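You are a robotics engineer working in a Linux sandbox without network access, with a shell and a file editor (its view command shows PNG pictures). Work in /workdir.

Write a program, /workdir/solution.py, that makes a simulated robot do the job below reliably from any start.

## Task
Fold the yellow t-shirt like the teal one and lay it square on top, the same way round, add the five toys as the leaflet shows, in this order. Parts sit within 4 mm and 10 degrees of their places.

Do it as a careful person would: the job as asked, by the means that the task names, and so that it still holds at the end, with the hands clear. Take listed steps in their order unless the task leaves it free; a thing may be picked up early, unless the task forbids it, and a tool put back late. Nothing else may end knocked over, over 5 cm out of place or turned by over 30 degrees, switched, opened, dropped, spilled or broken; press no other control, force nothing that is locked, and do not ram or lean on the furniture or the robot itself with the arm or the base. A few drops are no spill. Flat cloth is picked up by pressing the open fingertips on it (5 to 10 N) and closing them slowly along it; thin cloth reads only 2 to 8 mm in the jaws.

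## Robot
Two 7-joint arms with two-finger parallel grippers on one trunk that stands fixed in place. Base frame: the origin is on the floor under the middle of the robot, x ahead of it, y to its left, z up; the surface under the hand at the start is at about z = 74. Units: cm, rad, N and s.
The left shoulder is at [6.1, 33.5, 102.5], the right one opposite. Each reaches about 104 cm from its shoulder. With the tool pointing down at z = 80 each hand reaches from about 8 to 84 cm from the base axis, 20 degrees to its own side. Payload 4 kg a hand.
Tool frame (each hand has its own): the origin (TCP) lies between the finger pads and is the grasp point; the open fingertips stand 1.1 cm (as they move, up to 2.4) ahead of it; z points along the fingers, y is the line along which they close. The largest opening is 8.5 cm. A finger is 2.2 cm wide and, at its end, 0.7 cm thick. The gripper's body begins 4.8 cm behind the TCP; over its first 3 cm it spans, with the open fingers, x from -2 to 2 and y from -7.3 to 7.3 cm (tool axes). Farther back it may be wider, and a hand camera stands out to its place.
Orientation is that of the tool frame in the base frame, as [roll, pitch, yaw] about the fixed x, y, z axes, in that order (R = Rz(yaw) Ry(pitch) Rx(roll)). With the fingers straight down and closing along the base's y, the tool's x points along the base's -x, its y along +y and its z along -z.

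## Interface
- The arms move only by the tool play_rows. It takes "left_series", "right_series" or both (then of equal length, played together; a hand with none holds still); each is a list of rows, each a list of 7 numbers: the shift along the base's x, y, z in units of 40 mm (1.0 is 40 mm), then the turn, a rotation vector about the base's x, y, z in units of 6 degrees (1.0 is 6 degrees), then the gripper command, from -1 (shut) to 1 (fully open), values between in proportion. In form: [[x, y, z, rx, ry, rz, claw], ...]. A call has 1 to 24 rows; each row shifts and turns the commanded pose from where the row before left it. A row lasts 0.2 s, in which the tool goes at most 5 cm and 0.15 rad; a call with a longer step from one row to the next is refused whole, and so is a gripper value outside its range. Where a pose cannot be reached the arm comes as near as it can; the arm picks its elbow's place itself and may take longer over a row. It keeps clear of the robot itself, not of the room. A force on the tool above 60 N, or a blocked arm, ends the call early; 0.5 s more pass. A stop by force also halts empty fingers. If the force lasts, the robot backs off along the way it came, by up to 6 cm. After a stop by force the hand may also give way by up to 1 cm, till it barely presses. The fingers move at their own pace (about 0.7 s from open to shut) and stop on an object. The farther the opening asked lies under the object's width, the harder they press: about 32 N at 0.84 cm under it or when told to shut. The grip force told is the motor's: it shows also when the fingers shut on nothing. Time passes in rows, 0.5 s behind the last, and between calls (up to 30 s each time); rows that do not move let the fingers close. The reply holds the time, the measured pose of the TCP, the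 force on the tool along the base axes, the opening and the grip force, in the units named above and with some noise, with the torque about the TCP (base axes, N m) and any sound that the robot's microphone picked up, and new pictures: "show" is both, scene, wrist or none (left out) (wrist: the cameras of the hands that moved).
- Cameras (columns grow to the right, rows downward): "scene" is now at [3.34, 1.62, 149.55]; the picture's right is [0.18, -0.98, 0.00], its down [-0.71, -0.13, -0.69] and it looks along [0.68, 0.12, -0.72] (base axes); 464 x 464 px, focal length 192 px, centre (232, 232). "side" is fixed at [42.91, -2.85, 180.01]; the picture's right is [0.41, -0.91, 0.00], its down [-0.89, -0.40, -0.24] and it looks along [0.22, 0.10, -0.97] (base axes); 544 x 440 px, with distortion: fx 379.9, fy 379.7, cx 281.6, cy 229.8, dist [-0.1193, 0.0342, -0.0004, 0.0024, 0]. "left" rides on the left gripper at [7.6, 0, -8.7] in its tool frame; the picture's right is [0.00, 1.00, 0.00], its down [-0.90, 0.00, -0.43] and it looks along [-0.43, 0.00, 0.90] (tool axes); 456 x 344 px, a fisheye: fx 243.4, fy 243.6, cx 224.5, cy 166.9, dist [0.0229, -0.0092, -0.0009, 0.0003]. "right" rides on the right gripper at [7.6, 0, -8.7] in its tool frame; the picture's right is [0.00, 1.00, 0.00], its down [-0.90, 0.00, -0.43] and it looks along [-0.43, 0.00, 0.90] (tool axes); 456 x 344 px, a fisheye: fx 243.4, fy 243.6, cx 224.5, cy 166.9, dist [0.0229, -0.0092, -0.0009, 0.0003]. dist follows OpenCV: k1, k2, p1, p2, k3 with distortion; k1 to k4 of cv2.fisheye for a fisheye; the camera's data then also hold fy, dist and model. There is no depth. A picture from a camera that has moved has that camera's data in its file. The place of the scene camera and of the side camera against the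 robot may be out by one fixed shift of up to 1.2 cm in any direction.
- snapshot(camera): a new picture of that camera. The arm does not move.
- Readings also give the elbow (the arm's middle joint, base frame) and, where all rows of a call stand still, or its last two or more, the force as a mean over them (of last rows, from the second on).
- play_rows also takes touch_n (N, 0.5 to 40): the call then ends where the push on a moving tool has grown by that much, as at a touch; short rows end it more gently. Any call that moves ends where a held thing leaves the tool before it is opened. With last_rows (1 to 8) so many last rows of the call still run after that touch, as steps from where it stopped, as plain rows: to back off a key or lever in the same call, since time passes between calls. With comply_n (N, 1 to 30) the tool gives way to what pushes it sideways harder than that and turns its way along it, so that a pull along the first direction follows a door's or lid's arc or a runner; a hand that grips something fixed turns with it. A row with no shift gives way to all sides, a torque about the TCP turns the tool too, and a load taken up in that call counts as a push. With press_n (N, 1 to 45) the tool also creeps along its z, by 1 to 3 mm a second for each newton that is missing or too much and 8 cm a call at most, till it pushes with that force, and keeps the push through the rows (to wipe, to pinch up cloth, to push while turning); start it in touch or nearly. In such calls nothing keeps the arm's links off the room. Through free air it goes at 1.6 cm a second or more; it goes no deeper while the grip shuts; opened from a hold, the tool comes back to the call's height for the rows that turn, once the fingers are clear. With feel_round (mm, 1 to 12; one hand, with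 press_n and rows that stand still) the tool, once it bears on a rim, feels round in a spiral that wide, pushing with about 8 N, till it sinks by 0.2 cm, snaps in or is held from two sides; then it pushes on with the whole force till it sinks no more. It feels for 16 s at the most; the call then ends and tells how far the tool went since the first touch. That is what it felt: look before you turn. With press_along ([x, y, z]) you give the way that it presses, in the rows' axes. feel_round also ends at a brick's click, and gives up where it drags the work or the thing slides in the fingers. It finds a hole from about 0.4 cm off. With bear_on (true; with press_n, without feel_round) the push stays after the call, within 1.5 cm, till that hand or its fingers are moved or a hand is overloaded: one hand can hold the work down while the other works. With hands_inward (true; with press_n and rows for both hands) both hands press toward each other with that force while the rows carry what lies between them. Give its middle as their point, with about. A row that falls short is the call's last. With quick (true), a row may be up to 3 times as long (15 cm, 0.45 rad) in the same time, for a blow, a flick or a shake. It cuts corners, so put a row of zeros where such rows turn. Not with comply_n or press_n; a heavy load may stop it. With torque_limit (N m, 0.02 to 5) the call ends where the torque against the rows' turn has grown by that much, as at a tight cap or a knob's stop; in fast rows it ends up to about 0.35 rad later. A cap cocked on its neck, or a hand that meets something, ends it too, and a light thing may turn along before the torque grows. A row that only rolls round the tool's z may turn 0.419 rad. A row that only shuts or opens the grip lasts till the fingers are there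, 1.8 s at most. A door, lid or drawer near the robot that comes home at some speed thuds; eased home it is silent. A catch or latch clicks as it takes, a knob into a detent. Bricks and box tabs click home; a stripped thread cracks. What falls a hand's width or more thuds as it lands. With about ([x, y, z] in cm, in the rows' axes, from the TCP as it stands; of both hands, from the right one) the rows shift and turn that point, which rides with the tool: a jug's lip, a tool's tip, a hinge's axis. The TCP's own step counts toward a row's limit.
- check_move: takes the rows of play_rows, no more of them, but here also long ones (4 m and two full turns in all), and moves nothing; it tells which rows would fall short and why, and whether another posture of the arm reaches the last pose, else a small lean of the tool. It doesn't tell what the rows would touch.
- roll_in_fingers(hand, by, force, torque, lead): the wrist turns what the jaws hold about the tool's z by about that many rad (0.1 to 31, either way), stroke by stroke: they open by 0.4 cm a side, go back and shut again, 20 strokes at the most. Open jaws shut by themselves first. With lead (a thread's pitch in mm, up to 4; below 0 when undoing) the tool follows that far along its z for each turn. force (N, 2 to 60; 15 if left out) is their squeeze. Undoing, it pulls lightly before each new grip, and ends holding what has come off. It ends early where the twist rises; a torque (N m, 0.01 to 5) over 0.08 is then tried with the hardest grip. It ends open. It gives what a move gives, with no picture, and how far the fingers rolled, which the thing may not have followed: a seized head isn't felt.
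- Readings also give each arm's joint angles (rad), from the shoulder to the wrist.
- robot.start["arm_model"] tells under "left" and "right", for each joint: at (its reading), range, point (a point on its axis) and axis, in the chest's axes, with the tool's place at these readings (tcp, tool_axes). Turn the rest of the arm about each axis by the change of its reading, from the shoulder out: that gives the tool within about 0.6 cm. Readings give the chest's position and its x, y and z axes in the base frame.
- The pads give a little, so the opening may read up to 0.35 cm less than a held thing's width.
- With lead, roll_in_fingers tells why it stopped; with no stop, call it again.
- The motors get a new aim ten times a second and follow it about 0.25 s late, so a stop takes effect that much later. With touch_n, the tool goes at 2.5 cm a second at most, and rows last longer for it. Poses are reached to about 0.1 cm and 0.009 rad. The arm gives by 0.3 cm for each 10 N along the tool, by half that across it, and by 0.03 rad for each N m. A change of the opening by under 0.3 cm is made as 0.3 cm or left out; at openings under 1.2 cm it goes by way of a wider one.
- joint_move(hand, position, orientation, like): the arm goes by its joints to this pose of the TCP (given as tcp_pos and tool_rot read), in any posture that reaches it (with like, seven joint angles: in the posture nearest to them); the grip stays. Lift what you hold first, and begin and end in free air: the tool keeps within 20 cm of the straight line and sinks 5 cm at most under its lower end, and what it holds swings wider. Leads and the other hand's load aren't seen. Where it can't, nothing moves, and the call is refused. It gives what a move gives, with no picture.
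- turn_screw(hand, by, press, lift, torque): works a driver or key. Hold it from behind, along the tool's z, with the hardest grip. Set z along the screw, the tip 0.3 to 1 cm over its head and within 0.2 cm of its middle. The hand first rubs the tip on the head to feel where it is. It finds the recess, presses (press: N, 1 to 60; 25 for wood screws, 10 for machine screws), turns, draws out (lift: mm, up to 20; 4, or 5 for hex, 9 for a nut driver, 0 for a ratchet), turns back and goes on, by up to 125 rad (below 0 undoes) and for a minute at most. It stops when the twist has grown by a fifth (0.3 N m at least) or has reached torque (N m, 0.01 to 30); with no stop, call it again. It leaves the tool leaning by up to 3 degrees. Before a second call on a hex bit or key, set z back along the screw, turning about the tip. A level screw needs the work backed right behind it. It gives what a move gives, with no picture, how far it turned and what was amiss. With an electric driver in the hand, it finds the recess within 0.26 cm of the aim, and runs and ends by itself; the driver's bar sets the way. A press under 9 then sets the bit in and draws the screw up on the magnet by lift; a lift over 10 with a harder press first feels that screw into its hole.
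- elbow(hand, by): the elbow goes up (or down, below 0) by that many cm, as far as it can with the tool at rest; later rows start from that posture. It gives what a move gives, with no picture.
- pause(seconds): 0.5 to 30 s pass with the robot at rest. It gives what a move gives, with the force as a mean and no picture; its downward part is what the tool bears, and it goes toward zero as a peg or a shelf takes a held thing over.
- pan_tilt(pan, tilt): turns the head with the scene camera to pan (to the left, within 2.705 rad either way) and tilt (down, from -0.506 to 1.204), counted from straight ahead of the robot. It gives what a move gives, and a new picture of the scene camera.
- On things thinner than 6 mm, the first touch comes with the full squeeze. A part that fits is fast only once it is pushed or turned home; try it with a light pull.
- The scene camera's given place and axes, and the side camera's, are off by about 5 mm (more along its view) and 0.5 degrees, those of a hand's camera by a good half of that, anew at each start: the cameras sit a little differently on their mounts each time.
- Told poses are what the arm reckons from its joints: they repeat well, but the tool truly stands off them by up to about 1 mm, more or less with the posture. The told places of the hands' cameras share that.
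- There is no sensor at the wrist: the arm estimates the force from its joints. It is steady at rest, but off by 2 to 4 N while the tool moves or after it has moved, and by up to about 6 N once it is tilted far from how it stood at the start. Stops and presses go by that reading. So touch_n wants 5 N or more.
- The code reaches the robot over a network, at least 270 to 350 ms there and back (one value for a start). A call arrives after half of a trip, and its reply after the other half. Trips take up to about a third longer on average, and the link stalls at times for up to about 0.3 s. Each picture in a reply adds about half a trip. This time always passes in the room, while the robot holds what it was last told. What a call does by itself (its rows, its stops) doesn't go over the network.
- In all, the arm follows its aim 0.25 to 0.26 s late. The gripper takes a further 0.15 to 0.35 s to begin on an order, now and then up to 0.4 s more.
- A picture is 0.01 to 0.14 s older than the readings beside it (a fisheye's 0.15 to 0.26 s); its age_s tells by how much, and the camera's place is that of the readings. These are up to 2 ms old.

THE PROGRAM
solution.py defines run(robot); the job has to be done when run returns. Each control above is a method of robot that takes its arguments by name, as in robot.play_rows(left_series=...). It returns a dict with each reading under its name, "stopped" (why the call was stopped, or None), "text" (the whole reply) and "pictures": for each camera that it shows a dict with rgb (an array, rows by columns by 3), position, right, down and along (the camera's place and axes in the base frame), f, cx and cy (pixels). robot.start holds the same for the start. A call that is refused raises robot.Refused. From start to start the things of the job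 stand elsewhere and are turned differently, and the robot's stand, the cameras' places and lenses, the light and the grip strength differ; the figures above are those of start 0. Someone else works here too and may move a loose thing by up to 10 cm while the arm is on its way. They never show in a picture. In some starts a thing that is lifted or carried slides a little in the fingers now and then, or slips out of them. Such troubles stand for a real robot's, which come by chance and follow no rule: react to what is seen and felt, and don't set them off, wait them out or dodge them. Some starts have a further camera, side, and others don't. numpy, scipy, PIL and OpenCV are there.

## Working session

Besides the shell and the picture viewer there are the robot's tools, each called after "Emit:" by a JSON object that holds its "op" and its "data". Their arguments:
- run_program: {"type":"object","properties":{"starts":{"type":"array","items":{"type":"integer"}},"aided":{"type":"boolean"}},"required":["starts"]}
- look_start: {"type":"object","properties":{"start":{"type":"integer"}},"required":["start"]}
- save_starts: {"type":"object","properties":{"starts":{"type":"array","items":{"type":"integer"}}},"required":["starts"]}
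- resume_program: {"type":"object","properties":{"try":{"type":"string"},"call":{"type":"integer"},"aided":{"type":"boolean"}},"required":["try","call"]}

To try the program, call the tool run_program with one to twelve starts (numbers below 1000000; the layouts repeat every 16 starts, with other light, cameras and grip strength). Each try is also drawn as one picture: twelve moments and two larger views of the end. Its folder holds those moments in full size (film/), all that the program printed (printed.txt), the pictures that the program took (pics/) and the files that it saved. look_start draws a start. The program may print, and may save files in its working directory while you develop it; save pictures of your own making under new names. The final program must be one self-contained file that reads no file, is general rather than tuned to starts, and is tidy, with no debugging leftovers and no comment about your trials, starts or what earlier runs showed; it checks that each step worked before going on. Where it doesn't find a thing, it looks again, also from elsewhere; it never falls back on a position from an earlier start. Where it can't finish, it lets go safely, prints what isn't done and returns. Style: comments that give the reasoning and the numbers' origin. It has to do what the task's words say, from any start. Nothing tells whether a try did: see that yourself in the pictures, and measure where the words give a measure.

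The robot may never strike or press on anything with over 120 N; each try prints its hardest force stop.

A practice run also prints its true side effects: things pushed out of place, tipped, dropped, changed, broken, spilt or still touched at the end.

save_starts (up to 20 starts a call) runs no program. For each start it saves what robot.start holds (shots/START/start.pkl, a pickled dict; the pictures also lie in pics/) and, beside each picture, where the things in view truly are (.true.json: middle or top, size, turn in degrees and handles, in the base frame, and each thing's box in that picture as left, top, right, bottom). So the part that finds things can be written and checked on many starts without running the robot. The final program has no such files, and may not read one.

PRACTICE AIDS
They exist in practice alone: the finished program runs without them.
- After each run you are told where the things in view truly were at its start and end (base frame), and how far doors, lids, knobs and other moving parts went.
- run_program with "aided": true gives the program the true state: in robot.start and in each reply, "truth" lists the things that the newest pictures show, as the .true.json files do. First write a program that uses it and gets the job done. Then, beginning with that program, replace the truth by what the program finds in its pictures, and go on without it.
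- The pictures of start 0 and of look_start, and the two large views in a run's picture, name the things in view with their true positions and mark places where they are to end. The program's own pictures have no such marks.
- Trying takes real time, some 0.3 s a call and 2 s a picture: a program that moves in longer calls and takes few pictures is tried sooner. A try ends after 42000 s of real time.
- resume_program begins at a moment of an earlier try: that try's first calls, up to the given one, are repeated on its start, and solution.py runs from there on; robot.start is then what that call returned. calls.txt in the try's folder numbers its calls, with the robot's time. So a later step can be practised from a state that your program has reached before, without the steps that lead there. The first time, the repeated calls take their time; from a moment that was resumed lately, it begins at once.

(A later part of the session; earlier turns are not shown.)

```bash
cd /workdir; cat dev/src/e_toys.py dev/src/z_dev.py dev/x_toys.py dev/build.py
```

```text
# ---------------------------------------------------------------- the toys

LEAN = 15           # lets the hand camera see the toy between the fingers
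ABOVE = 15.0        # with the TCP this high, the fingertips pass 1.7 over the tallest toy
# Boxes in the block's frame: table, tray, shirts, and the strip behind the tray where the leaflet stands.
FIXTURES = np.array([[(-99, -99, -9), (99, 99, 0)], [(-14.6, -3.6, 0), (14.6, 28, TRAY_HEIGHT)],
                     [(-12, 5, 0), (12, 26, SHIRTS_TOP)], [(22, -19, 0), (50, 35, 27)]])


def hand_points(gap):
    """Corners of the fingers, their links, the gripper's body and the camera, in the tool frame."""
    side = gap / 2
    profile = [(1.1, side + 0.7, 2.2), (1.1, side + 1.4, -1), (1.4, side + 2.8, -3), (2, 7, -5), (2, 3.5, -5), (2, 0, -5),
               (2, 7, -8), (4.5, 3, -12), (4.5, 0, -12), (4.5, 3, -20), (4.5, 0, -20)]
    signs = np.array(list(product((-1, 1), repeat=3)))
    return np.vstack([(np.array(profile)[:, None] * signs[1::2]).reshape(-1, 3), CAMERA + 2 * signs])


class Packer:
    """Seats the toys with the right hand."""

    def __init__(self, arms, pile):
        self.arms = arms
        arms.move({'left': Goal(pile(-5, 36, 25), tool(-45, 30), OPEN)})
        arms.point = TCP
        self.block = Frame(pile(*BLOCK_FROM_PILE), pile.yaw)
        self.poses, self.loose = {}, list(TOYS)

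    # ---- looking

    def look(self, target, distance, heading, lean=30):
        self.travel(self.arms.viewpoint('right', target, distance, self.block.yaw + heading, lean))
        return self.arms.picture('right', 'look')

    def look_round(self):
        """Two pictures of the toys from opposite sides, and one from straight over the block."""
        return [self.look(self.block(0, -15, 3), 30, 65, 35), self.look(self.block(0, -4, 3), 30, -80, 35),
                self.look(self.block(-2, 0, 3), 26, 0, 25)]

    def calibrate(self):
        """The hand camera's told place is some mm off, more than a hole allows; the five empty holes show how much."""
        for _ in range(TRIES):
            pictures = self.look_round()
            self.block = find_block(pictures[-1], self.block)
            blocks, contrasts = zip(*(fit_holes(picture, find_block(picture, self.block), TOYS, 4) for picture in pictures))
            error = camera_error(pictures, blocks)
            places = np.array([block.origin - picture.axes @ error for block, picture in zip(blocks, pictures)])
            log('calibrate', error, np.array(contrasts), places.ravel(), [round(b.yaw, 2) for b in blocks]); truth('gift tray')  # DEV
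            if min(contrasts) > 0.25 and np.ptp(places, axis=0).max() < 0.4:
                self.arms.camera_error['right'] = error
                self.block = Frame(places[-1], blocks[-1].yaw)
                return
        raise Failed('the holes in the block are not to be seen')

    def survey(self):
        """Looks where the block and all the toys are now."""
        pictures = self.look_round()
        for start in (self.block, find_block(pictures[-1], self.block)):
            block, contrast = fit_holes(pictures[-1], start, self.loose[1:] or self.loose, 3 if len(self.loose) > 2 else 2)
            log('block', block.origin, block.yaw, float(contrast))  # DEV
            if contrast > 0.35:
                self.block = block
                break
        self.loose = [toy for toy in TOYS if not is_seated(toy, self.block, pictures)]
        self.poses = {toy: Sighting(toy, pictures).search() if toy in self.loose
                      else Pose(self.block(toy.hole, 0, HOLE_FLOOR), UP) for toy in TOYS}
        # A toy that fell may have rolled off to the side, behind the tray or towards the robot.
        for u, v in ((-10, -32), (10, -32), (8, -8), (0, 15), (-12, -12), (-10, -50), (10, -50)):
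            if not self.loose or self.poses[self.loose[0]] is not None:
                break
            pictures = pictures[-1:] + [self.look(self.block(u, v), 40, 0, 25)]
            self.poses[self.loose[0]] = Sighting(self.loose[0], pictures).search()
        for toy in self.loose: p = self.poses[toy]; log('  pose', toy.name, *(() if p is None else (toy.middle(p), p.axis, Sighting(toy, pictures).likeness(p)))); truth(toy.name.replace('chalk', 'sidewalk chalk'))  # DEV

    def look_closely(self, toy):
        """The toy's exact pose, or None if it is no longer there."""
        pose = self.poses[toy]
        if pose.axis[2] == 1:
            self.travel(self.grasp(toy))
            sighting = Sighting(toy, [self.arms.picture('right', 'hover')])
            pose = sighting.fit(pose, np.eye(3)[:2])
        else:
            middle = toy.middle(pose)
            sighting = Sighting(toy, [self.look(middle + [1, side, 0], 24, 0, 25) for side in (-6, 6)])
            pose = sighting.fit_freely(pose)
        log('  close', toy.name, toy.middle(pose), pose.axis, sighting.likeness(pose)); truth(toy.name.replace('chalk', 'sidewalk chalk'))  # DEV
        return pose if sighting.likeness(pose) > 0.45 else None

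    # ---- planning

    def crowding(self, toy, goal, held=()):
        """The sum over all other things of how far, squared, the hand and what it holds come nearer to them than 1 cm."""
        points = goal.at + np.vstack([hand_points(goal.gap), *held]) @ goal.turn.T
        local = self.block.local(points)[:, None]
        gaps = list(np.maximum(FIXTURES[:, 0] - local, local - FIXTURES[:, 1]).max(axis=2).min(axis=0))
        gaps += [other.distance(pose, points).min() for other, pose in self.poses.items() if other != toy and pose is not None]
        return np.sum(np.clip(1 - np.array(gaps), 0, 3) ** 2)

    def grasp(self, toy):
        """The roomiest grasp in reach: from above the toy's top if it stands, else from its side."""
        pose = self.poses[toy]
        # Deep, to guide a toy that slides; but the fingertips (2.4 lower) must end over the tray's wall.
        at = pose.foot + max(toy.height - 3, 5.9) * pose.axis
        if pose.axis[2] > 0.7:
            options = [(Goal(at, Rotation.align_vectors([pose.axis], [UP])[0].as_matrix() @ tool(heading, LEAN), toy.width + 2.2),
                        abs(heading) / 600) for heading in range(-120, 121, 15)]
        else:
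            # 25 or 40 degrees off the toy's normal, the hand still comes from above once the toy is upright.
            turns = [(upright_to(pose.axis) @ turned('z', roll) @ tool(heading, lean), abs(roll) / 100 + cost)
                     for roll in (0, -20, 20) for heading, lean, cost in ((0, 65, 0), (180, -50, 0.2))]
            options = [(Goal(at - turn[:, 2] * (2.9 - toy.width / 2), turn, toy.width + 2.6), cost) for turn, cost in turns]
        for goal, cost in sorted(options, key=lambda option: self.crowding(toy, option[0]) + option[1]):
            if self.arms.can({'right': self.over(goal)}, {'right': goal}):
                return goal
        raise Failed(f'the {toy.name} is out of reach')

    def way(self, toy, held, end):
        """The lowest clear way to a place over the goal: a toy that slips from low down mostly stays on its feet."""
        start = Goal(self.arms.at('right'), self.arms.turn('right'), toy.width)
        spin = Rotation.from_matrix(end.turn @ start.turn.T).as_rotvec()
        half = (start.at + end.at) / 2
        ways = []
        for rise, via in product((0, 3.5, 7.5), [half] + [half + radius * side for radius in (5, 10) for side in CIRCLE[::6]]):
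            corners = np.array([start.at, via, end.at])
            corners[:, 2] = max(start.at[2] + 1, end.at[2]) + rise
            goals = [Goal(np.array([np.interp(f, (0, 0.5, 1), c) for c in corners.T]),
                          Rotation.from_rotvec(spin * f).as_matrix() @ start.turn, toy.width) for f in np.linspace(0, 1, 21)]
            length = np.linalg.norm(np.diff(corners, axis=0), axis=1).sum()
            cost = max(self.crowding(toy, goal, held) for goal in goals) + 0.02 * rise + 0.003 * length
            ways.append((cost, [{'right': goal._replace(gap=None)} for goal in goals[::10]]))
        cost, legs = min(ways, key=lambda way: way[0])
        log('  way', float(cost), *[leg['right'].at for leg in legs])  # DEV
        return legs + [{'right': end}]

    # ---- moving

    def over(self, goal):
        return goal._replace(at=np.append(goal.at[:2], max(goal.at[2], TABLE + ABOVE)))

    def travel(self, goal):
        """Straight up out of the toys, then across to the goal or to a place over it."""
        self.arms.move({'right': self.over(Goal(self.arms.at('right')))}, {'right': self.over(goal)})

    def lower(self, z):
        """Goes down to this height or till it touches, and tells how far it stayed over it."""
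        self.arms.attempt({'right': Goal(np.append(self.arms.at('right')[:2], z))}, step=0.5, touch_n=6)
        return self.arms.at('right')[2] - z

    def set_gap(self, gap):
        self.arms.attempt({'right': Goal(gap=gap)}, {'right': Goal(), 'rows': 2})

    def holds(self, toy):
        # Empty jaws go on to the opening asked, 0.5 under the toy's width; the pads give by 0.15 at most here.
        return toy.width - 0.33 < self.arms.opening('right') < toy.width + 0.3

    def pick(self, toy):
        """Grips the toy and returns its pose in the tool frame, or None."""
        self.poses[toy] = pose = self.look_closely(toy)
        if pose is None:
            return None
        grasp = self.grasp(toy)
        self.travel(grasp)
        log('  grasp', grasp.at, np.degrees(Rotation.from_matrix(grasp.turn).as_euler('xyz')), float(self.crowding(toy, grasp)))  # DEV
        if self.lower(grasp.at[2]) > 0.6:
            return None
        self.set_gap(toy.width - 0.5)       # about 20 N; the toys are thin plastic, card and chalk
        info(self.arms, '  grip')  # DEV
        turn = self.arms.turn('right')
        held = Pose((pose.foot - self.arms.at('right')) @ turn * [1, 0, 1], unit(pose.axis @ turn * [1, 0, 1]))   # the pads centre it
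        return held if self.holds(toy) else None

    def upright_at(self, held, foot, heading):
        """The goal at which the held toy stands upright with its foot there."""
        turn = tool(self.block.yaw + heading, np.degrees(np.arctan2(held.axis[0], -held.axis[2])))
        return Goal(foot - turn @ held.foot, turn)

    def insert(self, toy, held):
        """Carries the toy to its hole and lowers it in. False if it is still in the hand and not seated."""
        # 1.2 over the tray's wall leaves room for the toy to slide down in the fingers.
        over = self.upright_at(held, self.block(toy.hole, 0, TRAY_HEIGHT + 1.2), 0)
        floor = over.at[2] - (TRAY_HEIGHT + 1.2 - HOLE_FLOOR)
        if self.arms.attempt(*self.way(toy, toy.rings(held, [0, 3, 6])[:, ::3], over), step=2.5):
            self.arms.picture('right', 'above'); truth(toy.name.replace('chalk', 'sidewalk chalk')); log('  aim', over.at, self.arms.at('right'))  # DEV
            self.arms.attempt({'right': over._replace(at=over.at + V.get('miss', np.zeros(3)))})  # DEV
            for _ in range(3):
                short = self.lower(floor - 0.2)
                info(self.arms, f'  in {short:.2f}')  # DEV
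                if short < 1.4 or not self.holds(toy):
                    return True
                # It bears on the rim, which is 2.5 over the floor.
                self.arms.attempt({'right': Goal(), 'rows': 2}, press_n=8, press_along=[0, 0, -1], feel_round=5)
                log('  felt', [l for l in self.arms.now['text'].split('\n') if 'fe' in l or 'sank' in l])  # DEV
            self.arms.attempt({'right': over})
        return not self.holds(toy)

    def stand(self, toy, held):
        """Stands the held toy on a free spot of the table, between the tray and the table's edge."""
        start = self.arms.at('right')
        ends = [self.upright_at(held, self.block(u, v, 2), heading)
                for u, v, heading in product(range(-8, 13, 4), (-10, -15, -20), range(-135, 136, 45))]
        ends = [end for end in ends if WRIST_NEAREST + 3 < wrist_distance('right', end.at, end.turn, TCP) < WRIST_REACH - 3]
        rings = toy.rings(held, [0, 3, 6])[:, ::3]
        wide = toy._replace(width=toy.width + 6).rings(held._replace(foot=held.foot + 3 * held.axis), [0, 3])[:, ::3]

        def cost(end):      # with 3 cm round the toy for the next grasp
            spin = Rotation.from_matrix(end.turn @ self.arms.turn('right').T).magnitude()
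            return (self.crowding(toy, end._replace(at=end.at - 2 * UP, gap=toy.width + 2.2), wide)
                    + 0.005 * np.linalg.norm(end.at - start) + 0.05 * spin)

        for end in sorted(ends, key=cost)[:12]:
            legs = self.way(toy, rings, end)
            if self.arms.can(*legs):
                break
        else:
            raise Failed(f'there is no room to stand the {toy.name} up')
        if self.arms.attempt(*legs, step=2.5):
            self.lower(end.at[2] - 3)
        info(self.arms, '  stood')  # DEV

    def run(self):
        """Each round looks afresh, so it makes no difference whether a toy was moved, slipped or fell."""
        self.calibrate()
        for _ in range(len(TOYS) + 12):
            self.survey()
            if not self.loose:
                return
            toy = self.loose[0]
            if self.poses[toy] is None:
                raise Failed(f'the {toy.name} is not to be found')
            held = self.pick(toy)
            if held is not None and (self.poses[toy].axis[2] < 1 or not self.insert(toy, held)):
                self.stand(toy, held)
            self.set_gap(max(self.arms.gap['right'], toy.width + 1.4))
        raise Failed(f'the {toy.name} would not go into its hole')
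import pickle, time  # DEV
_T0 = time.time(); _N = [0]; TRUTH = {}  # DEV
def log(*a):  # DEV
    with open('log.txt', 'a') as f: print(*[np.round(x, 2) if isinstance(x, (float, np.ndarray, np.floating)) else x for x in a], file=f)  # DEV
def keep(reply, camera, tag):  # DEV
    _N[0] += 1; TRUTH.update({t['name']: t for t in reply.get('truth') or []})  # DEV
    pickle.dump({'pic': reply['pictures'][camera], 'truth': reply.get('truth'), 'reply': {k: v for k, v in reply.items() if k != 'pictures'}}, open(f's{_N[0]:03d}_{tag}_{camera}.pkl', 'wb'))  # DEV
def info(arms, tag):  # DEV
    L = arms.now; log(tag, f"t={L['t']} real={time.time() - _T0:.0f}", *[x for h in HANDS for x in (h[0], np.round(arms.at(h), 1), L[h + '_opening'], L[h + '_grip_force'])])  # DEV
def truth(name, tag=''):  # DEV
    if name in TRUTH: log('   TRUTH', tag, name, {k: v for k, v in TRUTH[name].items() if k not in ('name', 'box', 'corners', 'size')})  # DEV
def joints(L, series):  # DEV
    with open('joints.txt', 'a') as f: print(L['t'], len(list(series.values())[0]), *[x for h in HANDS if h + '_series' in series for x in (h[0], np.round(L[h + '_tcp_pos'], 1).tolist(), np.round(L[h + '_joint angles'], 2).tolist(), np.round(L[h + '_elbow']).tolist(), L[h + '_ft_force'])], L['stopped'] or '', file=f)  # DEV
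def run(robot):
    arms = Arms(robot)
    try:
        shirt, pile = locate(arms)
        pile = look_at_pile(arms, pile)
        Packer(arms, pile).run()
        print('DONE'); info(arms, 'DONE')
    except Failed as e:
        print('FAILED', e); info(arms, 'failed'); arms.picture('scene', 'failed')
import sys, glob, re
# build.py final|dev out [extra files]
mode, out = sys.argv[1], sys.argv[2]
text = ''.join(open(f).read() for f in sorted(glob.glob('/workdir/dev/src/*.py')) + sys.argv[3:])
lines = []
for l in text.split('\n'):
    if mode == 'final':
        if l.endswith('# DEV'): continue
        l = l.replace('#FINAL ', '')
        l = re.sub(r"(\.picture\([^,()]+), f?'[^']*'\)", r'\1)', l)
    elif '#FINAL' in l: continue
    lines.append(l)
open(out, 'w').write('\n'.join(lines))
```

```bash
cd /workdir; cat dev/src/b_seecloth.py dev/src/c_fold.py
```

```text
# ---------------------------------------------------------------- seeing the shirts

# The flat yellow shirt from the middle of its hem: hem corner, armpit, sleeve's two corners, shoulder, neck.
SHIRT = mirrored([(0, 16.65), (26, 16.65), (24.8, 20.3), (34, 26), (40.5, 14), (43.6, 7), (45, 5.5), (43.7, 4), (43.3, 0)])
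NECK = 43.3
# The teal shirt from its middle: fold, shoulder, neck. Its top lies 2.5 over the table.
PILE = mirrored([(-10.8, 8.2), (-10, 8.9), (8.6, 9.0), (9.7, 7), (10.8, 5.3), (9.9, 3.8), (9.5, 0)])
PILE_TOP = 2.5
TRAY = mirrored([(-14.6, 15.8), (14.6, 15.8)])
TRAY_HEIGHT = 3.6
WORKSPACE = Frame((0, 0)), (25, 115), (-65, 85)


def find_flat_shirt(pictures, near=None):
    """The frame of the flat shirt (origin: middle of the hem, u to the neck) and how much of it is seen to fit."""
    middle = np.array([NECK / 2, 0])
    if near is None:
        plan = Plan(*WORKSPACE, 0.3, 1.0)
    else:
        plan = Plan(near, (-14, 60), (-40, 40), 0.3, 0.4)
    frame, fit = plan.fit(plan.evidence(pictures, ['yellow'], ['table']), SHIRT - middle, range(-32, 33, 4))
    return Frame(frame(*-middle), frame.yaw), fit


def find_pile(pictures, near=None):
    """The frame of the teal shirt (origin: its middle, u to the neck) and how much of it is seen to fit."""
    if near is None:
        plan = Plan(*WORKSPACE, PILE_TOP - 0.5, 1.0)
    else:
        plan = Plan(near, (-26, 26), (-24, 24), PILE_TOP - 0.5, 0.25)
    pile, fit = plan.fit(plan.evidence(pictures, ['teal'], ['pink', 'table']), PILE, range(-32, 33, 4))
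    if near is not None:
        # The soft outline tells the turn to 2 degrees only; where the tray agrees, its straight walls tell it better.
        plan = Plan(pile, (-22, 22), (-26, 20), TRAY_HEIGHT, 0.25)
        tray, _ = plan.fit(plan.evidence(pictures, ['pink', 'white', 'teal'], ['table']), TRAY, range(-4, 5, 2))
        if abs(tray.yaw - pile.yaw) < 4:
            pile = Frame(pile.origin, tray.yaw)
    return pile, fit


class Outline:
    """The outline of the yellow shirt, front up and neck along u, as seen at the height h in a piece of a frame."""

    def __init__(self, picture, frame, u_range, v_range, h):
        plan = Plan(frame, u_range, v_range, h, 0.2)
        mask = largest_patch(plan.of(picture, picture.colour('yellow')) > 0.5)
        self.area = mask.sum() * plan.cell ** 2
        if self.area < 200:         # half of the finished packet
            raise Failed('the yellow shirt is not where it was laid')
        self.front_up = (mask & (plan.of(picture, picture.colour('green')) > 0.5)).sum() * plan.cell ** 2 > 5
        rows, columns = mask.any(axis=1), mask.any(axis=0)
        self.u, self.v = plan.u[rows], plan.v[columns]
        self.right = plan.v[mask.argmax(axis=1)][rows]
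        self.left = plan.v[::-1][mask[:, ::-1].argmax(axis=1)][rows]
        self.near = plan.u[mask.argmax(axis=0)][columns]
        self.far = plan.u[::-1][mask[::-1].argmax(axis=0)][columns]
        self.neck = self.find_neck()

    def find_neck(self):
        """The middle of the neck: where the far edge has the shape of the collar with its two points."""
        across = np.linspace(-6.6, 6.6, 67)
        collar = np.interp(np.abs(across), SHIRT[8::-1, 1][:5], SHIRT[8::-1, 0][:5]) - NECK

        def match(v):
            rest = np.interp(v + across, self.v, self.far, left=-50, right=-50) - collar
            slope, level = np.polyfit(across, rest, 1)
            return np.std(rest - slope * across) + 0.1 * abs(slope) + 0.05 * (self.far.max() - level), level, v

        return np.array(min(map(match, self.v))[1:])

    def side(self, edge, u_from, u_to):
        """A straight line v(u) through a stretch of the left or right edge."""
        part = (self.u > u_from) & (self.u < u_to)
        if part.sum() < 10:
            raise Failed('the yellow shirt is crumpled')
        return np.poly1d(np.polyfit(self.u[part], edge[part], 1))


def cloth_points(picture):
    """Points of the table, one per square cm, that lie at least 2 cm inside the yellow shirt."""
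    plan = Plan(*WORKSPACE, 0.5, 1.0)
    return plan.points[ndimage.binary_erosion(largest_patch(plan.of(picture, picture.colour('yellow')) > 0.5), iterations=2)]


def has_moved(points, pictures):
    """Does bare table show where the shirt was?"""
    bare = sum(sample(p.colour('table'), p.project(points)) for p in pictures) > 0.5
    log('  bare', int(bare.sum()), 'of', len(points))  # DEV
    return bare.sum() > 15


# ---------------------------------------------------------------- folding

# The shirt lies on its front but must end front up. Three lifts with both hands do that:
#   flip:  take it by its right side and lay it over to the left; it comes to lie front up on its own left flap;
#   tuck:  take it on the other fold line, let that flap hang and lay the shirt down on it;
#   drape: take the strip by its middle, so that it hangs folded, and lay it on the pile.

FOLD_LINE = 8.9         # from the shirt's middle; the fold comes out 0.7 inside the pinch
ONE_SHEET, TWO_SHEETS, FOUR_SHEETS = 0.12, 0.26, 0.55      # least readings of the jaws; one sheet reads 0.19
TRIES = 4
V = dict(heading=15, lean=48, gap=4.0, hgap=4.7, hin=3, T=42.5, du=1.8, su=32.5, fu=3.3, inset=(5.0, 4.5), lean3=42, gap3=5.5, press=10, x=46.5, fw=0.5, up=-0.3, wide=0, mid=21.3, again=0, n=0, close=8, end=-9.0, fgap=4.5, troll=0, side=0.2)  # DEV
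Grip = namedtuple('Grip', 'goal gap least aside')       # aside: the shift to fresh cloth if it reads under least


def pinch(arms, grips, seen):
    """Pinches the cloth with a Grip per hand. False, with open hands above it, if it had moved or was not caught."""
    def above(h):
        return {hand: Goal(grip.goal.at + h * UP, grip.goal.turn, grip.gap) for hand, grip in grips.items()}

    def pressed(gaps, rows):
        # Rows that only change the grip wait for the fingers; a trace of a shift keeps them to their 0.2 s.
        arms.attempt({**{hand: Goal(arms.at(hand) - 0.06 * UP, None, gap) for hand, gap in gaps.items()}, 'rows': rows},
                     {**{hand: Goal(arms.at(hand) - 0.04 * UP) for hand in gaps}, 'rows': 2},
                     press_n=V['press'], press_along=[0, 0, -1])

    def lift(hands):
        # The press has left the commanded pose under the true one, so this comes out short.
        arms.attempt({hand: Goal(arms.at(hand) + 2.5 * UP) for hand in hands}, step=0.7)

    # One hand after the other: where the right arm has to pass under the left one, the left must be there first.
    for hand in HANDS:
        arms.move({hand: above(10)[hand]})
    arms.move(above(4))
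    if has_moved(seen, [arms.picture(hand, 'hover') for hand in HANDS]):
        arms.move(above(10))
        return False
    arms.move(above(0.5), step=2)
    wide = {hand: grip.gap for hand, grip in grips.items()}
    pressed(wide, 1)
    pressed(dict.fromkeys(HANDS, 0), V['close'])
    info(arms, 'shut')  # DEV
    # A pinch that missed a sheet would pull the sheets apart. Opening on the table spreads its ridge again.
    thin = {hand: grip.gap for hand, grip in grips.items() if arms.opening(hand) < grip.least}
    V['n'] += 1  # DEV
    if V['n'] == V['again']: thin = {'right': grips['right'].gap}  # DEV
    if thin:
        pressed(thin, 5)
        lift(thin)
        arms.move(*({hand: Goal(above(h)[hand].at + grips[hand].aside, None, thin[hand] + 0.5) for hand in thin} for h in (2.5, 0.5)), step=2)
        pressed({hand: None for hand in thin}, 1)
        pressed(dict.fromkeys(thin, 0), V['close'])
        info(arms, 'shut')  # DEV
    caught = min(map(arms.opening, HANDS)) >= ONE_SHEET
    if not caught:
        pressed(wide, 5)
    lift(HANDS)
    if not caught:
        arms.move(above(10), step=2)
    return caught


def let_go(arms, way, gap=3.0):
    """Opens a little and draws the fingers off along the cloth, which spreads the pinched ridge again."""
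    ends = {hand: arms.at(hand) for hand in HANDS}
    info(arms, 'laid')  # DEV
    arms.move({**{hand: Goal(gap=gap) for hand in HANDS}, 'rows': 2},
              {**{hand: Goal(ends[hand] + way) for hand in HANDS}, 'rows': 3},
              {hand: Goal(ends[hand] + way + 7 * UP) for hand in HANDS})


def survey(arms, bench, middle, tag):
    """A picture from the left hand, 42 cm over a point of the bench, with the right hand out of its view."""
    arms.move({'right': Goal(bench(2, -16, 20), tool(70, 50))})
    arms.move({'left': arms.viewpoint('left', bench(*middle), 42)})
    picture = arms.picture('left', tag)
    truth('yellow t-shirt', tag)  # DEV
    return picture


def flip(arms, shirt, bench):
    for _ in range(TRIES):
        picture = survey(arms, bench, bench.local(shirt(21, 0))[:2], 'flat')
        shirt, fit = find_flat_shirt([picture], shirt)
        log('flat', shirt.origin, shirt.yaw, fit)  # DEV
        if fit < 0.6:
            continue
        # Sleeve and hem corner, each far enough inside for both open fingertips to land on cloth.
        sleeve, hem = shirt(33, -22.3), shirt(V['fu'], -15.3)
        grips = {'left': Grip(Goal(sleeve, tool(shirt.yaw, least_lean('left', sleeve, shirt.yaw, 20))), 4.0, ONE_SHEET, shirt.axes @ [-1.5, 0.5, 0]),
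                 'right': Grip(Goal(hem, tool(shirt.yaw + 90, 50)), V['fgap'], TWO_SHEETS, shirt.axes @ [0.3, 0.8, 0])}
        if pinch(arms, grips, cloth_points(picture)):
            break
    else:
        raise Failed('the flat shirt could not be picked up')

    sleeve, hem = arms.at('left'), arms.at('right')
    sleeve_u, hem_u = shirt.local(sleeve)[0] + V['su'] - 33, shirt.local(hem)[0]

    def both(v, h, sleeve_v, sleeve_h, lean, right):
        sleeve = bench(sleeve_u, sleeve_v, sleeve_h)
        return {'left': Goal(sleeve, tool(bench.yaw, least_lean('left', sleeve, bench.yaw, lean))),
                'right': Goal(bench(hem_u, v, h), tool(bench.yaw + right, 55))}

    w = V['fw']  # DEV
    arms.move({'left': Goal(sleeve + [0, -3, 8]), 'right': Goal(hem + [0, -2, 4])}, both(-9.8, 22 + w, -9.8, 29 + w, 40, 80), step=2.5)
    info(arms, 'apex'); log('force', arms.now['left_ft_force'], arms.now['right_ft_force'])  # DEV
    end = both(19.6 + w, 1.5, 26.1 + w, 5, 20, 75)
    # The left hand rolls over with the sleeve; kept upright, it would leave the sleeve's end curled.
    end['left'] = end['left']._replace(turn=turned('x', -40) @ tool(0, least_lean('left', end['left'].at + [0, 20, -8], 0, 25)))
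    arms.move(both(0.6, 20 + w, 0.6, 27 + w, 40, 80), both(16.6 + w, 5, 17.6 + w, 11, 30, 75), end, step=2.5)
    let_go(arms, bench.axes @ [0, 2.5, 0.5])


def tuck_legs(line, length, heading):
    """The way of both hands from the pinch to the lay. line: origin at the collar hand's end, u along the fold."""
    legs = []
    w, z = V['wide'], V['up']  # DEV
    COLLAR = [(-1.5, 9), (-6, 18 + z), (-17.6 - w, 19 + z), (-20 - w, 15 + z), (-12, 10.5), (-5, 5.5), (0, 1.5)]
    HEM = [(-2.5, 6), (-9, 13 + z), (-22.5 - w, 15.5 + z), (-22 - w, 13 + z), (-12.5, 9), (-6, 4.5), (0, 1.5)]
    HEM[-1] = (-(V['hgap'] - 4) / 2, 1.5)  # DEV
    for (v, h), (hem_v, hem_h) in zip(COLLAR, HEM):
        collar = line(0, v, h)
        span = np.sqrt(length ** 2 - (v - hem_v) ** 2 - (h - hem_h) ** 2)
        legs.append({'left': Goal(collar, tool(line.yaw, least_lean('left', collar, line.yaw, 20))),
                     'right': Goal(line(-span, hem_v, hem_h), tool(line.yaw + heading, V['lean']))})
    if V['troll']: g = legs[-1]['left']; legs[-1]['left'] = Goal(g.at + [0, 0.5, 0.7], turned('x', -V['troll']) @ tool(0, least_lean('left', g.at + [0, 15, -4], 0, 25)))  # DEV
    return legs


def tuck(arms, bench):
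    for _ in range(TRIES):
        picture = survey(arms, bench, (19, 10), 'flip')
        shape = Outline(picture, bench, (-10, 52), (-10, 42), 0.7)
        neck_u, neck_v = shape.neck
        # The shirt may lie askew, so at the hem the fold line goes by the side seam, unless that is curled in.
        fold = neck_v + FOLD_LINE
        hem_v = np.clip(shape.side(shape.left, 13, 21)(17) - (SHIRT[0, 1] - FOLD_LINE), fold - 0.5, fold + 3)
        hem_u = np.interp(hem_v, shape.v, shape.near)
        log('flipped', shape.front_up, shape.neck, hem_u, hem_v - fold, shape.side(shape.right, 3, 36)([2, 38]))  # DEV
        if not shape.front_up or not 35 < neck_u - hem_u < 47:
            raise Failed('the shirt did not come to lie front up')
        collar, hem = bench(neck_u - 2.3, fold), bench(hem_u + V['hin'], hem_v)
        # Pulled taut, the fold comes out straight. It is laid level with the first fold, or the strip would be skew.
        slack = np.clip(V['T'] - (neck_u - hem_u), 0, 5)
        first = shape.side(shape.right, 3, 36)
        ends = np.interp(first(2) + 2, shape.v, shape.near), np.interp(first(38) + 2, shape.v, shape.far)
        collar_u = np.clip(np.mean(ends) + V['T'] / 2 - V['du'], neck_u - 4.3, neck_u + 0.7)
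        line = Frame(bench(collar_u, fold - 2.5), bench.yaw + np.degrees((fold - hem_v) / 38))
        log('shift', collar_u - neck_u + 2.3, line.yaw)  # DEV
        for heading in range(V['heading'], 76, 10):
            places = {'left': Goal(collar, tool(bench.yaw, least_lean('left', collar, bench.yaw, 20))),
                      'right': Goal(hem, tool(bench.yaw + heading, V['lean']))}
            legs = tuck_legs(line, np.linalg.norm(collar - hem) + slack, heading)
            if arms.can({hand: goal._replace(at=goal.at + 10 * UP) for hand, goal in places.items()}, places, *legs[1:4], legs[-1]):
                break
        log('heading', heading, 'slack', slack)  # DEV
        grips = {'left': Grip(places['left'], V['gap'], ONE_SHEET, bench.axes @ [-1.5, 0, 0]),
                 'right': Grip(places['right'], V['hgap'], TWO_SHEETS, bench.axes @ [2.5, 0, 0])}
        if pinch(arms, grips, cloth_points(picture)):
            break
    else:
        raise Failed('the half-folded shirt could not be picked up')
    legs = tuck_legs(line, np.linalg.norm(arms.at('left') - arms.at('right')) + slack, heading)
    arms.move(*legs[:3], step=2.5)
    log('force', arms.now['left_ft_force'], arms.now['right_ft_force'])  # DEV
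    info(arms, 'apex2')  # DEV
    arms.move(*legs[3:], step=2)
    let_go(arms, bench.axes @ [0, 3, 0.5])


def look_at_pile(arms, pile):
    for shift in ((0, 0), (-4, 4), (4, -4)):
        arms.swing('right', arms.viewpoint('right', pile(*shift, PILE_TOP), 34, heading=20, lean=28))
        arms.move({'right': Goal(gap=OPEN), 'rows': 2})
        found, fit = find_pile([arms.picture('right', 'pile')], pile)
        log('pile', found.origin, found.yaw, fit); truth('folded teal t-shirt')  # DEV
        if fit > 0.55:
            return found
    raise Failed('the teal shirt is not to be seen')


def drape(arms, bench, pile):
    for _ in range(TRIES):
        picture = survey(arms, bench, (19, 7), 'tuck')
        shape = Outline(picture, bench, (-10, 52), (-12, 36), 0.9)
        neck_u, neck_v = shape.neck
        left, right = (shape.side(edge, neck_u - 33, neck_u - 5) for edge in (shape.left, shape.right))
        middle = (left + right) / 2
        strip = Frame(bench(neck_u - V['mid'], middle(neck_u - V['mid'])), bench.yaw + np.degrees(np.arctan(middle[1])))
        half = (left - right)(neck_u - V['mid']) / 2
        v_left, v_right = half - V['inset'][0], V['inset'][1] - half
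        log('strip', shape.front_up, shape.neck, 'off', neck_v - middle(neck_u), 'yaw', strip.yaw, 'width', np.interp(neck_u - np.array([39, 33, 27, 22, 16, 10, 4]), shape.u, shape.left - shape.right))  # DEV
        pile = look_at_pile(arms, pile)
        grips = {}
        for hand, v, inward in (('left', v_left, -90), ('right', v_right, 90)):
            turn = tool(strip.yaw + inward, least_lean(hand, strip(0, v), strip.yaw + inward, V['lean3']))
            grips[hand] = Grip(Goal(strip(0, v), turn), V['gap3'], FOUR_SHEETS, strip.axes @ [0, -1.0 * np.sign(inward), 0])
        if pinch(arms, grips, cloth_points(picture)):
            break
    else:
        raise Failed('the folded strip could not be picked up by all its layers')
    v_left, v_right = (strip.local(arms.at(hand))[1] for hand in HANDS)
    place = Frame(pile(0, V['side']), pile.yaw)

    def both(frame, u, h, pitch):
        turn = frame.axes @ turned('y', -pitch)
        return {'left': Goal(frame(u, v_left, h), turn @ tool(-90, V['lean3'])), 'right': Goal(frame(u, v_right, h), turn @ tool(90, V['lean3']))}

    arms.move(both(strip, 0, 28, 45), step=2.5)
    info(arms, 'hang')  # DEV
    arms.move(both(place, 12, 28, 45), step=2.5)
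    arms.picture('scene', 'over')  # DEV
    # Pitched fingers lay the fold down level, but near the robot the elbow cannot bend enough for that.
    for pitch in range(40, -20, -5):
        if all(wrist_distance(hand, goal.at, goal.turn) > WRIST_NEAREST for hand, goal in both(place, -13, 7, pitch).items()):
            break
    legs = both(place, 11, 24, 45), both(place, -2.8, 9, pitch), both(place, V['end'], 4.6, pitch)
    log('pitch', pitch)  # DEV
    arms.move(*legs, step=2)
    let_go(arms, pile.axes @ [-3.5, 0, 2.4], gap=3.5)
    return pile


def locate(arms):
    """Where the shirt and the pile roughly are; brings both arms into the postures that they work in."""
    pictures = [Picture(arms.robot.start['pictures'][camera]) for camera in ('scene', *HANDS)]
    # Both wrists start near the end of their last joint's range, turned the other way round.
    arms.swing('left', Goal(np.array([60, 32, 103.0]), tool(0, 25)))
    arms.swing('right', Goal(np.array([48, -12, 102.0]), tool(20, 30)))
    for left, right in (((70, 38), (58, -8)), ((55, 50), (55, -28)), ((80, 25), (62, 5)), (None, None)):
        (shirt, shirt_fit), (pile, pile_fit) = find_flat_shirt(pictures), find_pile(pictures)
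        log('locate', shirt.origin, shirt.yaw, shirt_fit, pile.origin, pile.yaw, pile_fit)  # DEV
        if shirt_fit > 0.7 and pile_fit > 0.45:
            return shirt, pile
        if left is None:
            raise Failed('the two shirts are not to be seen')
        arms.move({hand: arms.viewpoint(hand, np.array([*at, TABLE]), 45) for hand, at in zip(HANDS, (left, right))})
        pictures = [arms.picture(camera, 'search') for camera in ('scene', *HANDS)]


def fold(arms):
    shirt, pile = locate(arms)
    pile = look_at_pile(arms, pile)
    bench = Frame((max(pile.origin[0] - 17, V['x']), pile.origin[1] + 21.5))
    log('bench', bench.origin)  # DEV
    flip(arms, shirt, bench)
    tuck(arms, bench)
    return drape(arms, bench, pile)
```

```bash
cd /workdir; for s in 0 7; do echo "=== $s"; cut -c1-260 runs/014_start$s/log.txt | grep -v "^  pose\|seated" | awk '/TRUTH/ && !/bubble|gift/ {next} {print}' | head -70; done
```

```text
=== 0
locate [55.35 41.   74.  ] 0.0 0.9 [64.01 -3.   74.  ] 0.0 0.69
pile [65.01 -2.   74.  ] 0.0 0.76
calibrate [-0.25 -0.26 -0.08] [0.65 0.58 0.63] [ 65.19 -17.62  73.95  65.19 -17.65  73.98  65.16 -17.65  74.07] [-0.04, -0.09, -0.15]
   TRUTH  gift tray {'centre': [65.0, -5.5, 75.8], 'yaw': -90.0, 'tilt': 0, 'foot_top_z': [74.0, 77.6]}
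block [ 65.17 -17.66  74.  ] -0.17 0.63
   TRUTH  bubble bottle {'centre': [62.8, -26.8, 78.6], 'yaw': 46.0, 'tilt': 0, 'foot_top_z': [74.0, 83.2]}
  close bubble bottle [ 63.01 -26.6   78.6 ] [0. 0. 1.] 0.77
   TRUTH  bubble bottle {'centre': [62.8, -26.8, 78.6], 'yaw': 46.0, 'tilt': 0, 'foot_top_z': [74.0, 83.2]}
  grasp [ 63.01 -26.6   80.2 ] [180. -15.   0.] 0.0
  grip t=67.9 real=173 l [ 59.8  34.2 101.6] 8.52 0.0 r [ 63.1 -26.6  80.2] 3.12 12.2
  way 0.04 [ 63.09 -26.65  85.01] [ 58.57 -22.14  85.01] [ 54.05 -17.62  85.01]
   TRUTH  bubble bottle {'centre': [53.7, -17.7, 83.4], 'yaw': 46.0, 'tilt': 1, 'foot_top_z': [78.8, 88.1]}
  aim [ 54.05 -17.62  85.01] [ 54.04 -17.6   85.05]
  stopped stopped in row 9 (right hand): the force on the tool changed by as much as was asked; the commanded pose now lies on the row's line, as far along as the tool got
  in 0.19 t=75.8 real=201 l [ 59.8  34.2 101.6] 8.52 0.0 r [ 54.  -17.7  80.6] 3.12 12.5
block [ 65.14 -17.7   74.  ] -0.08 0.63
   TRUTH  bubble bottle {'centre': [53.7, -17.7, 79.0], 'yaw': 46.0, 'tilt': 0, 'foot_top_z': [74.4, 83.6]}
  close bubble bottle [ 53.84 -17.6   78.6 ] [0. 0. 1.] 0.54
   TRUTH  bubble bottle {'centre': [53.7, -17.7, 79.0], 'yaw': 46.0, 'tilt': 0, 'foot_top_z': [74.4, 83.6]}
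  grasp [ 53.84 -17.6   80.2 ] [180. -15.  15.] 0.66
  grip t=109.5 real=280 l [ 59.8  34.2 101.6] 8.52 0.0 r [ 53.9 -17.7  80.2] 3.12 11.9
  way 0.0 [ 53.87 -17.68  85.02] [ 53.91 -17.68  85.02] [ 53.95 -17.68  85.02]
   TRUTH  bubble bottle {'centre': [53.8, -17.7, 83.2], 'yaw': 28.0, 'tilt': 0, 'foot_top_z': [78.6, 87.9]}
  aim [ 53.95 -17.68  85.02] [ 53.88 -17.65  85.06]
  stopped stopped in row 10 (right hand): the force on the tool changed by as much as was asked; the commanded pose now lies on the row's line, as far along as the tool got
  in 0.37 t=116.6 real=306 l [ 59.8  34.2 101.6] 8.52 0.2 r [ 54.  -17.7  80.8] 3.12 12.0
block [ 65.15 -17.63  74.  ] -0.19 0.62
   TRUTH  bubble bottle {'centre': [53.9, -17.7, 79.0], 'yaw': 28.0, 'tilt': 0, 'foot_top_z': [74.4, 83.6]}
  close bubble bottle [ 53.96 -17.69  78.6 ] [0. 0. 1.] 0.54
   TRUTH  bubble bottle {'centre': [53.9, -17.7, 79.0], 'yaw': 28.0, 'tilt': 0, 'foot_top_z': [74.4, 83.6]}
  grasp [ 53.96 -17.69  80.2 ] [180. -15.   0.] 0.66
  grip t=148.2 real=386 l [ 59.8  34.2 101.6] 8.52 0.2 r [ 53.9 -17.7  80.2] 3.12 12.3
  way 0.0 [ 53.93 -17.69  84.96] [ 53.92 -17.64  84.96] [ 53.92 -17.59  84.96]
   TRUTH  bubble bottle {'centre': [53.9, -17.6, 83.8], 'yaw': 27.0, 'tilt': 0, 'foot_top_z': [79.2, 88.4]}
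  aim [ 53.92 -17.59  84.96] [ 53.93 -17.55  84.94]
  in -0.03 t=154.8 real=415 l [ 59.8  34.2 101.6] 8.52 0.0 r [ 53.9 -17.6  80.3] 3.12 12.6
block [ 65.16 -17.67  74.  ] -0.17 0.63
   TRUTH  bubble bottle {'centre': [53.8, -17.6, 79.0], 'yaw': 27.0, 'tilt': 0, 'foot_top_z': [74.4, 83.6]}
  close bubble bottle [ 53.93 -17.57  78.6 ] [0. 0. 1.] 0.54
   TRUTH  bubble bottle {'centre': [53.8, -17.6, 79.0], 'yaw': 27.0, 'tilt': 0, 'foot_top_z': [74.4, 83.6]}
  grasp [ 53.93 -17.57  80.2 ] [180. -15.  15.] 0.66
  grip t=186.0 real=485 l [ 59.8  34.2 101.6] 8.52 0.0 r [ 53.9 -17.6  80.2] 3.12 12.3
  way 0.0 [ 53.93 -17.57  84.96] [ 53.95 -17.6   84.96] [ 53.96 -17.64  84.96]
   TRUTH  bubble bottle {'centre': [53.9, -17.7, 83.8], 'yaw': 12.0, 'tilt': 0, 'foot_top_z': [79.2, 88.4]}
  aim [ 53.96 -17.64  84.96] [ 53.99 -17.64  84.99]
  in -0.06 t=193.0 real=506 l [ 59.8  34.2 101.6] 8.52 0.0 r [ 54.  -17.7  80.3] 3.12 12.2
block [ 65.14 -17.58  74.  ] -0.28 0.62
   TRUTH  bubble bottle {'centre': [53.8, -17.6, 79.0], 'yaw': 11.0, 'tilt': 0, 'foot_top_z': [74.4, 83.6]}
  close bubble bottle [ 53.93 -17.6   78.6 ] [0. 0. 1.] 0.56
   TRUTH  bubble bottle {'centre': [53.8, -17.6, 79.0], 'yaw': 11.0, 'tilt': 0, 'foot_top_z': [74.4, 83.6]}
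  grasp [ 53.93 -17.6   80.2 ] [180. -15.   0.] 0.66
  grip t=223.5 real=571 l [ 59.8  34.2 101.6] 8.52 0.1 r [ 53.9 -17.6  80.2] 3.12 11.2
  way 0.0 [ 53.87 -17.59  84.95] [ 53.87 -17.56  84.95] [ 53.88 -17.53  84.95]
   TRUTH  bubble bottle {'centre': [53.9, -17.6, 83.8], 'yaw': 10.0, 'tilt': 0, 'foot_top_z': [79.2, 88.4]}
  aim [ 53.88 -17.53  84.95] [ 53.9  -17.55  84.94]
  in -0.03 t=230.2 real=592 l [ 59.8  34.2 101.6] 8.52 0.1 r [ 53.9 -17.6  80.3] 3.12 11.4
block [ 65.16 -17.58  74.  ] -0.38 0.62
   TRUTH  bubble bottle {'centre': [53.8, -17.6, 79.0], 'yaw': 10.0, 'tilt': 0, 'foot_top_z': [74.4, 83.6]}
  close bubble bottle [ 53.93 -17.5   78.6 ] [0. 0. 1.] 0.55
   TRUTH  bubble bottle {'centre': [53.8, -17.6, 79.0], 'yaw': 10.0, 'tilt': 0, 'foot_top_z': [74.4, 83.6]}
  grasp [ 53.93 -17.5   80.2 ] [180. -15.   0.] 0.66
  grip t=261.4 real=659 l [ 59.8  34.2 101.6] 8.52 0.1 r [ 53.9 -17.5  80.1] 3.12 11.9
  way 0.0 [ 53.9  -17.53  84.9 ] [ 53.92 -17.52  84.9 ] [ 53.94 -17.5   84.9 ]
   TRUTH  bubble bottle {'centre': [53.8, -17.5, 83.8], 'yaw': 9.0, 'tilt': 0, 'foot_top_z': [79.2, 88.4]}
  aim [ 53.94 -17.5   84.9 ] [ 53.92 -17.53  84.88]
  in -0.09 t=268.1 real=678 l [ 59.8  34.2 101.6] 8.52 0.0 r [ 54.  -17.5  80.2] 3.12 12.3
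block [ 65.14 -17.57  74.  ] -0.47 0.62
   TRUTH  bubble bottle {'centre': [53.9, -17.5, 79.0], 'yaw': 9.0, 'tilt': 0, 'foot_top_z': [74.4, 83.6]}
  close bubble bottle [ 53.98 -17.48  78.6 ] [0. 0. 1.] 0.56
   TRUTH  bubble bottle {'centre': [53.9, -17.5, 79.0], 'yaw': 9.0, 'tilt': 0, 'foot_top_z': [74.4, 83.6]}
=== 7
locate [44.48 32.61 74.  ] 1.95 0.86 [ 59. -12.  74.] -0.02 0.67
pile [ 60.  -12.5  74. ] -0.02 0.78
calibrate [ 0.12 -0.05 -0.21] [0.81 0.72 0.77] [ 60.07 -27.95  73.92  60.06 -27.97  74.03  60.05 -27.95  74.05] [-0.14, -0.22, -0.32]
   TRUTH  gift tray {'centre': [60.0, -15.5, 75.8], 'yaw': -90.0, 'tilt': 0, 'foot_top_z': [74.0, 77.6]}
block [ 60.06 -27.93  74.  ] -0.32 0.78
   TRUTH  bubble bottle {'centre': [54.6, -42.5, 78.6], 'yaw': 127.0, 'tilt': 0, 'foot_top_z': [74.0, 83.2]}
  close bubble bottle [ 54.6  -42.55  78.6 ] [0. 0. 1.] 0.78
   TRUTH  bubble bottle {'centre': [54.6, -42.5, 78.6], 'yaw': 127.0, 'tilt': 0, 'foot_top_z': [74.0, 83.2]}
  grasp [ 54.6  -42.55  80.2 ] [180. -15.   0.] 0.0
  grip t=62.9 real=159 l [ 54.8  23.6 101.7] 8.51 0.0 r [ 54.7 -42.6  80.2] 3.07 22.9
  way 0.05 [ 54.66 -42.55  84.99] [ 51.79 -35.21  84.99] [ 48.92 -27.86  84.99]
   TRUTH  bubble bottle {'centre': [48.8, -27.7, 83.4], 'yaw': 127.0, 'tilt': 0, 'foot_top_z': [78.8, 88.0]}
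  aim [ 48.92 -27.86  84.99] [ 48.89 -27.79  85.08]
  stopped stopped in row 10 (right hand): the force on the tool changed by as much as was asked; the commanded pose now lies on the row's line, as far along as the tool got
  in 0.20 t=70.8 real=186 l [ 54.8  23.6 101.7] 8.51 0.0 r [ 48.9 -27.8  80.6] 3.07 22.5
block [ 60.06 -27.97  74.  ] -0.32 0.75
   TRUTH  bubble bottle {'centre': [48.8, -27.8, 79.0], 'yaw': 127.0, 'tilt': 0, 'foot_top_z': [74.4, 83.6]}
  close bubble bottle [ 48.7  -27.92  78.6 ] [0. 0. 1.] 0.57
   TRUTH  bubble bottle {'centre': [48.8, -27.8, 79.0], 'yaw': 127.0, 'tilt': 0, 'foot_top_z': [74.4, 83.6]}
  grasp [ 48.7  -27.92  80.2 ] [180. -15.   0.] 0.66
  grip t=101.7 real=277 l [ 54.8  23.6 101.7] 8.51 0.1 r [ 48.7 -28.   80.4] 3.07 23.1
  way 0.0 [ 48.66 -27.95  85.16] [ 48.74 -27.93  85.16] [ 48.82 -27.91  85.16]
   TRUTH  bubble bottle {'centre': [49.0, -27.9, 83.8], 'yaw': 126.0, 'tilt': 1, 'foot_top_z': [79.1, 88.4]}
  aim [ 48.82 -27.91  85.16] [ 48.85 -27.91  85.1 ]
  stopped stopped in row 7 (right hand): the force on the tool changed by as much as was asked; the commanded pose now lies on the row's line, as far along as the tool got
  in 2.23 t=107.5 real=299 l [ 54.8  23.6 101.7] 8.51 0.2 r [ 48.8 -27.9  82.8] 3.07 22.7
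  felt []
  stopped stopped in row 1 (right hand): the force on the tool changed by as much as was asked; the commanded pose now lies on the row's line, as far along as the tool got
  in -0.24 t=127.9 real=362 l [ 54.8  23.6 101.7] 8.51 0.0 r [ 48.3 -27.6  80.3] 3.07 23.6
block [ 59.76 -27.98  74.  ] -1.58 0.73
   TRUTH  bubble bottle {'centre': [48.4, -27.6, 79.0], 'yaw': 126.0, 'tilt': 0, 'foot_top_z': [74.4, 83.6]}
  close bubble bottle [ 48.34 -27.72  78.6 ] [0. 0. 1.] 0.55
   TRUTH  bubble bottle {'centre': [48.4, -27.6, 79.0], 'yaw': 126.0, 'tilt': 0, 'foot_top_z': [74.4, 83.6]}
  grasp [ 48.34 -27.72  80.2 ] [180. -15.   0.] 0.66
  grip t=157.7 real=422 l [ 54.8  23.6 101.7] 8.51 0.1 r [ 48.4 -27.7  80.2] 3.07 23.8
  way 0.0 [ 48.4  -27.66  85.02] [ 48.52 -27.66  85.02] [ 48.63 -27.67  85.02]
   TRUTH  bubble bottle {'centre': [48.7, -27.7, 83.7], 'yaw': 125.0, 'tilt': 0, 'foot_top_z': [79.1, 88.3]}
  aim [ 48.63 -27.67  85.02] [ 48.67 -27.7   84.97]
  in -0.03 t=163.9 real=439 l [ 54.8  23.6 101.7] 8.51 0.2 r [ 48.6 -27.7  80.4] 3.07 23.9
block [ 59.8  -27.96  74.  ] -1.47 0.76
   TRUTH  bubble bottle {'centre': [48.6, -27.6, 79.0], 'yaw': 125.0, 'tilt': 0, 'foot_top_z': [74.4, 83.6]}
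  close bubble bottle [ 48.52 -27.71  78.6 ] [0. 0. 1.] 0.56
   TRUTH  bubble bottle {'centre': [48.6, -27.6, 79.0], 'yaw': 125.0, 'tilt': 0, 'foot_top_z': [74.4, 83.6]}
  grasp [ 48.52 -27.71  80.2 ] [180. -15.   0.] 0.66
  grip t=194.1 real=505 l [ 54.8  23.6 101.7] 8.51 0.0 r [ 48.5 -27.7  80.2] 3.07 23.3
  way 0.0 [ 48.53 -27.74  84.98] [ 48.57 -27.71  84.98] [ 48.61 -27.67  84.98]
   TRUTH  bubble bottle {'centre': [48.7, -27.7, 83.8], 'yaw': 123.0, 'tilt': 0, 'foot_top_z': [79.2, 88.4]}
  aim [ 48.61 -27.67  84.98] [ 48.57 -27.71  84.96]
  in 0.00 t=200.5 real=524 l [ 54.9  23.6 101.7] 8.51 0.0 r [ 48.6 -27.6  80.4] 3.07 22.9
block [ 59.89 -28.01  74.  ] -1.36 0.74
   TRUTH  bubble bottle {'centre': [48.7, -27.6, 79.0], 'yaw': 123.0, 'tilt': 0, 'foot_top_z': [74.4, 83.6]}
  close bubble bottle [ 48.63 -27.7   78.6 ] [0. 0. 1.] 0.55
   TRUTH  bubble bottle {'centre': [48.7, -27.6, 79.0], 'yaw': 123.0, 'tilt': 0, 'foot_top_z': [74.4, 83.6]}
  grasp [ 48.63 -27.7   80.2 ] [180. -15.   0.] 0.67
  grip t=230.8 real=592 l [ 54.9  23.6 101.7] 8.51 0.0 r [ 48.7 -27.7  80.2] 3.07 20.9
  way 0.0 [ 48.67 -27.73  84.97] [ 48.7  -27.74  84.97] [ 48.73 -27.74  84.97]
   TRUTH  bubble bottle {'centre': [48.8, -27.7, 83.8], 'yaw': 121.0, 'tilt': 0, 'foot_top_z': [79.2, 88.4]}
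  aim [ 48.73 -27.74  84.97] [ 48.7  -27.74  85.  ]
  in -0.02 t=237.0 real=616 l [ 54.8  23.6 101.7] 8.51 0.0 r [ 48.8 -27.7  80.4] 3.07 20.8
block [ 60.02 -27.86  74.  ] -1.22 0.76
   TRUTH  bubble bottle {'centre': [48.8, -27.7, 79.0], 'yaw': 120.0, 'tilt': 0, 'foot_top_z': [74.4, 83.6]}
  close bubble bottle [ 48.75 -27.77  78.6 ] [0. 0. 1.] 0.54
   TRUTH  bubble bottle {'centre': [48.8, -27.7, 79.0], 'yaw': 120.0, 'tilt': 0, 'foot_top_z': [74.4, 83.6]}
  grasp [ 48.75 -27.77  80.2 ] [180. -15.   0.] 0.66
  grip t=266.3 real=687 l [ 54.8  23.6 101.7] 8.51 0.0 r [ 48.8 -27.8  80.1] 3.07 21.9
  way 0.0 [ 48.77 -27.78  84.92] [ 48.81 -27.7   84.92] [ 48.85 -27.62  84.92]
   TRUTH  bubble bottle {'centre': [48.9, -27.6, 83.8], 'yaw': 119.0, 'tilt': 0, 'foot_top_z': [79.2, 88.4]}
  aim [ 48.85 -27.62  84.92] [ 48.89 -27.66  84.95]
  in -0.06 t=272.6 real=707 l [ 54.8  23.6 101.7] 8.51 0.1 r [ 48.9 -27.6  80.3] 3.07 21.6
block [ 60.1  -27.99  74.  ] -1.19 0.77
```

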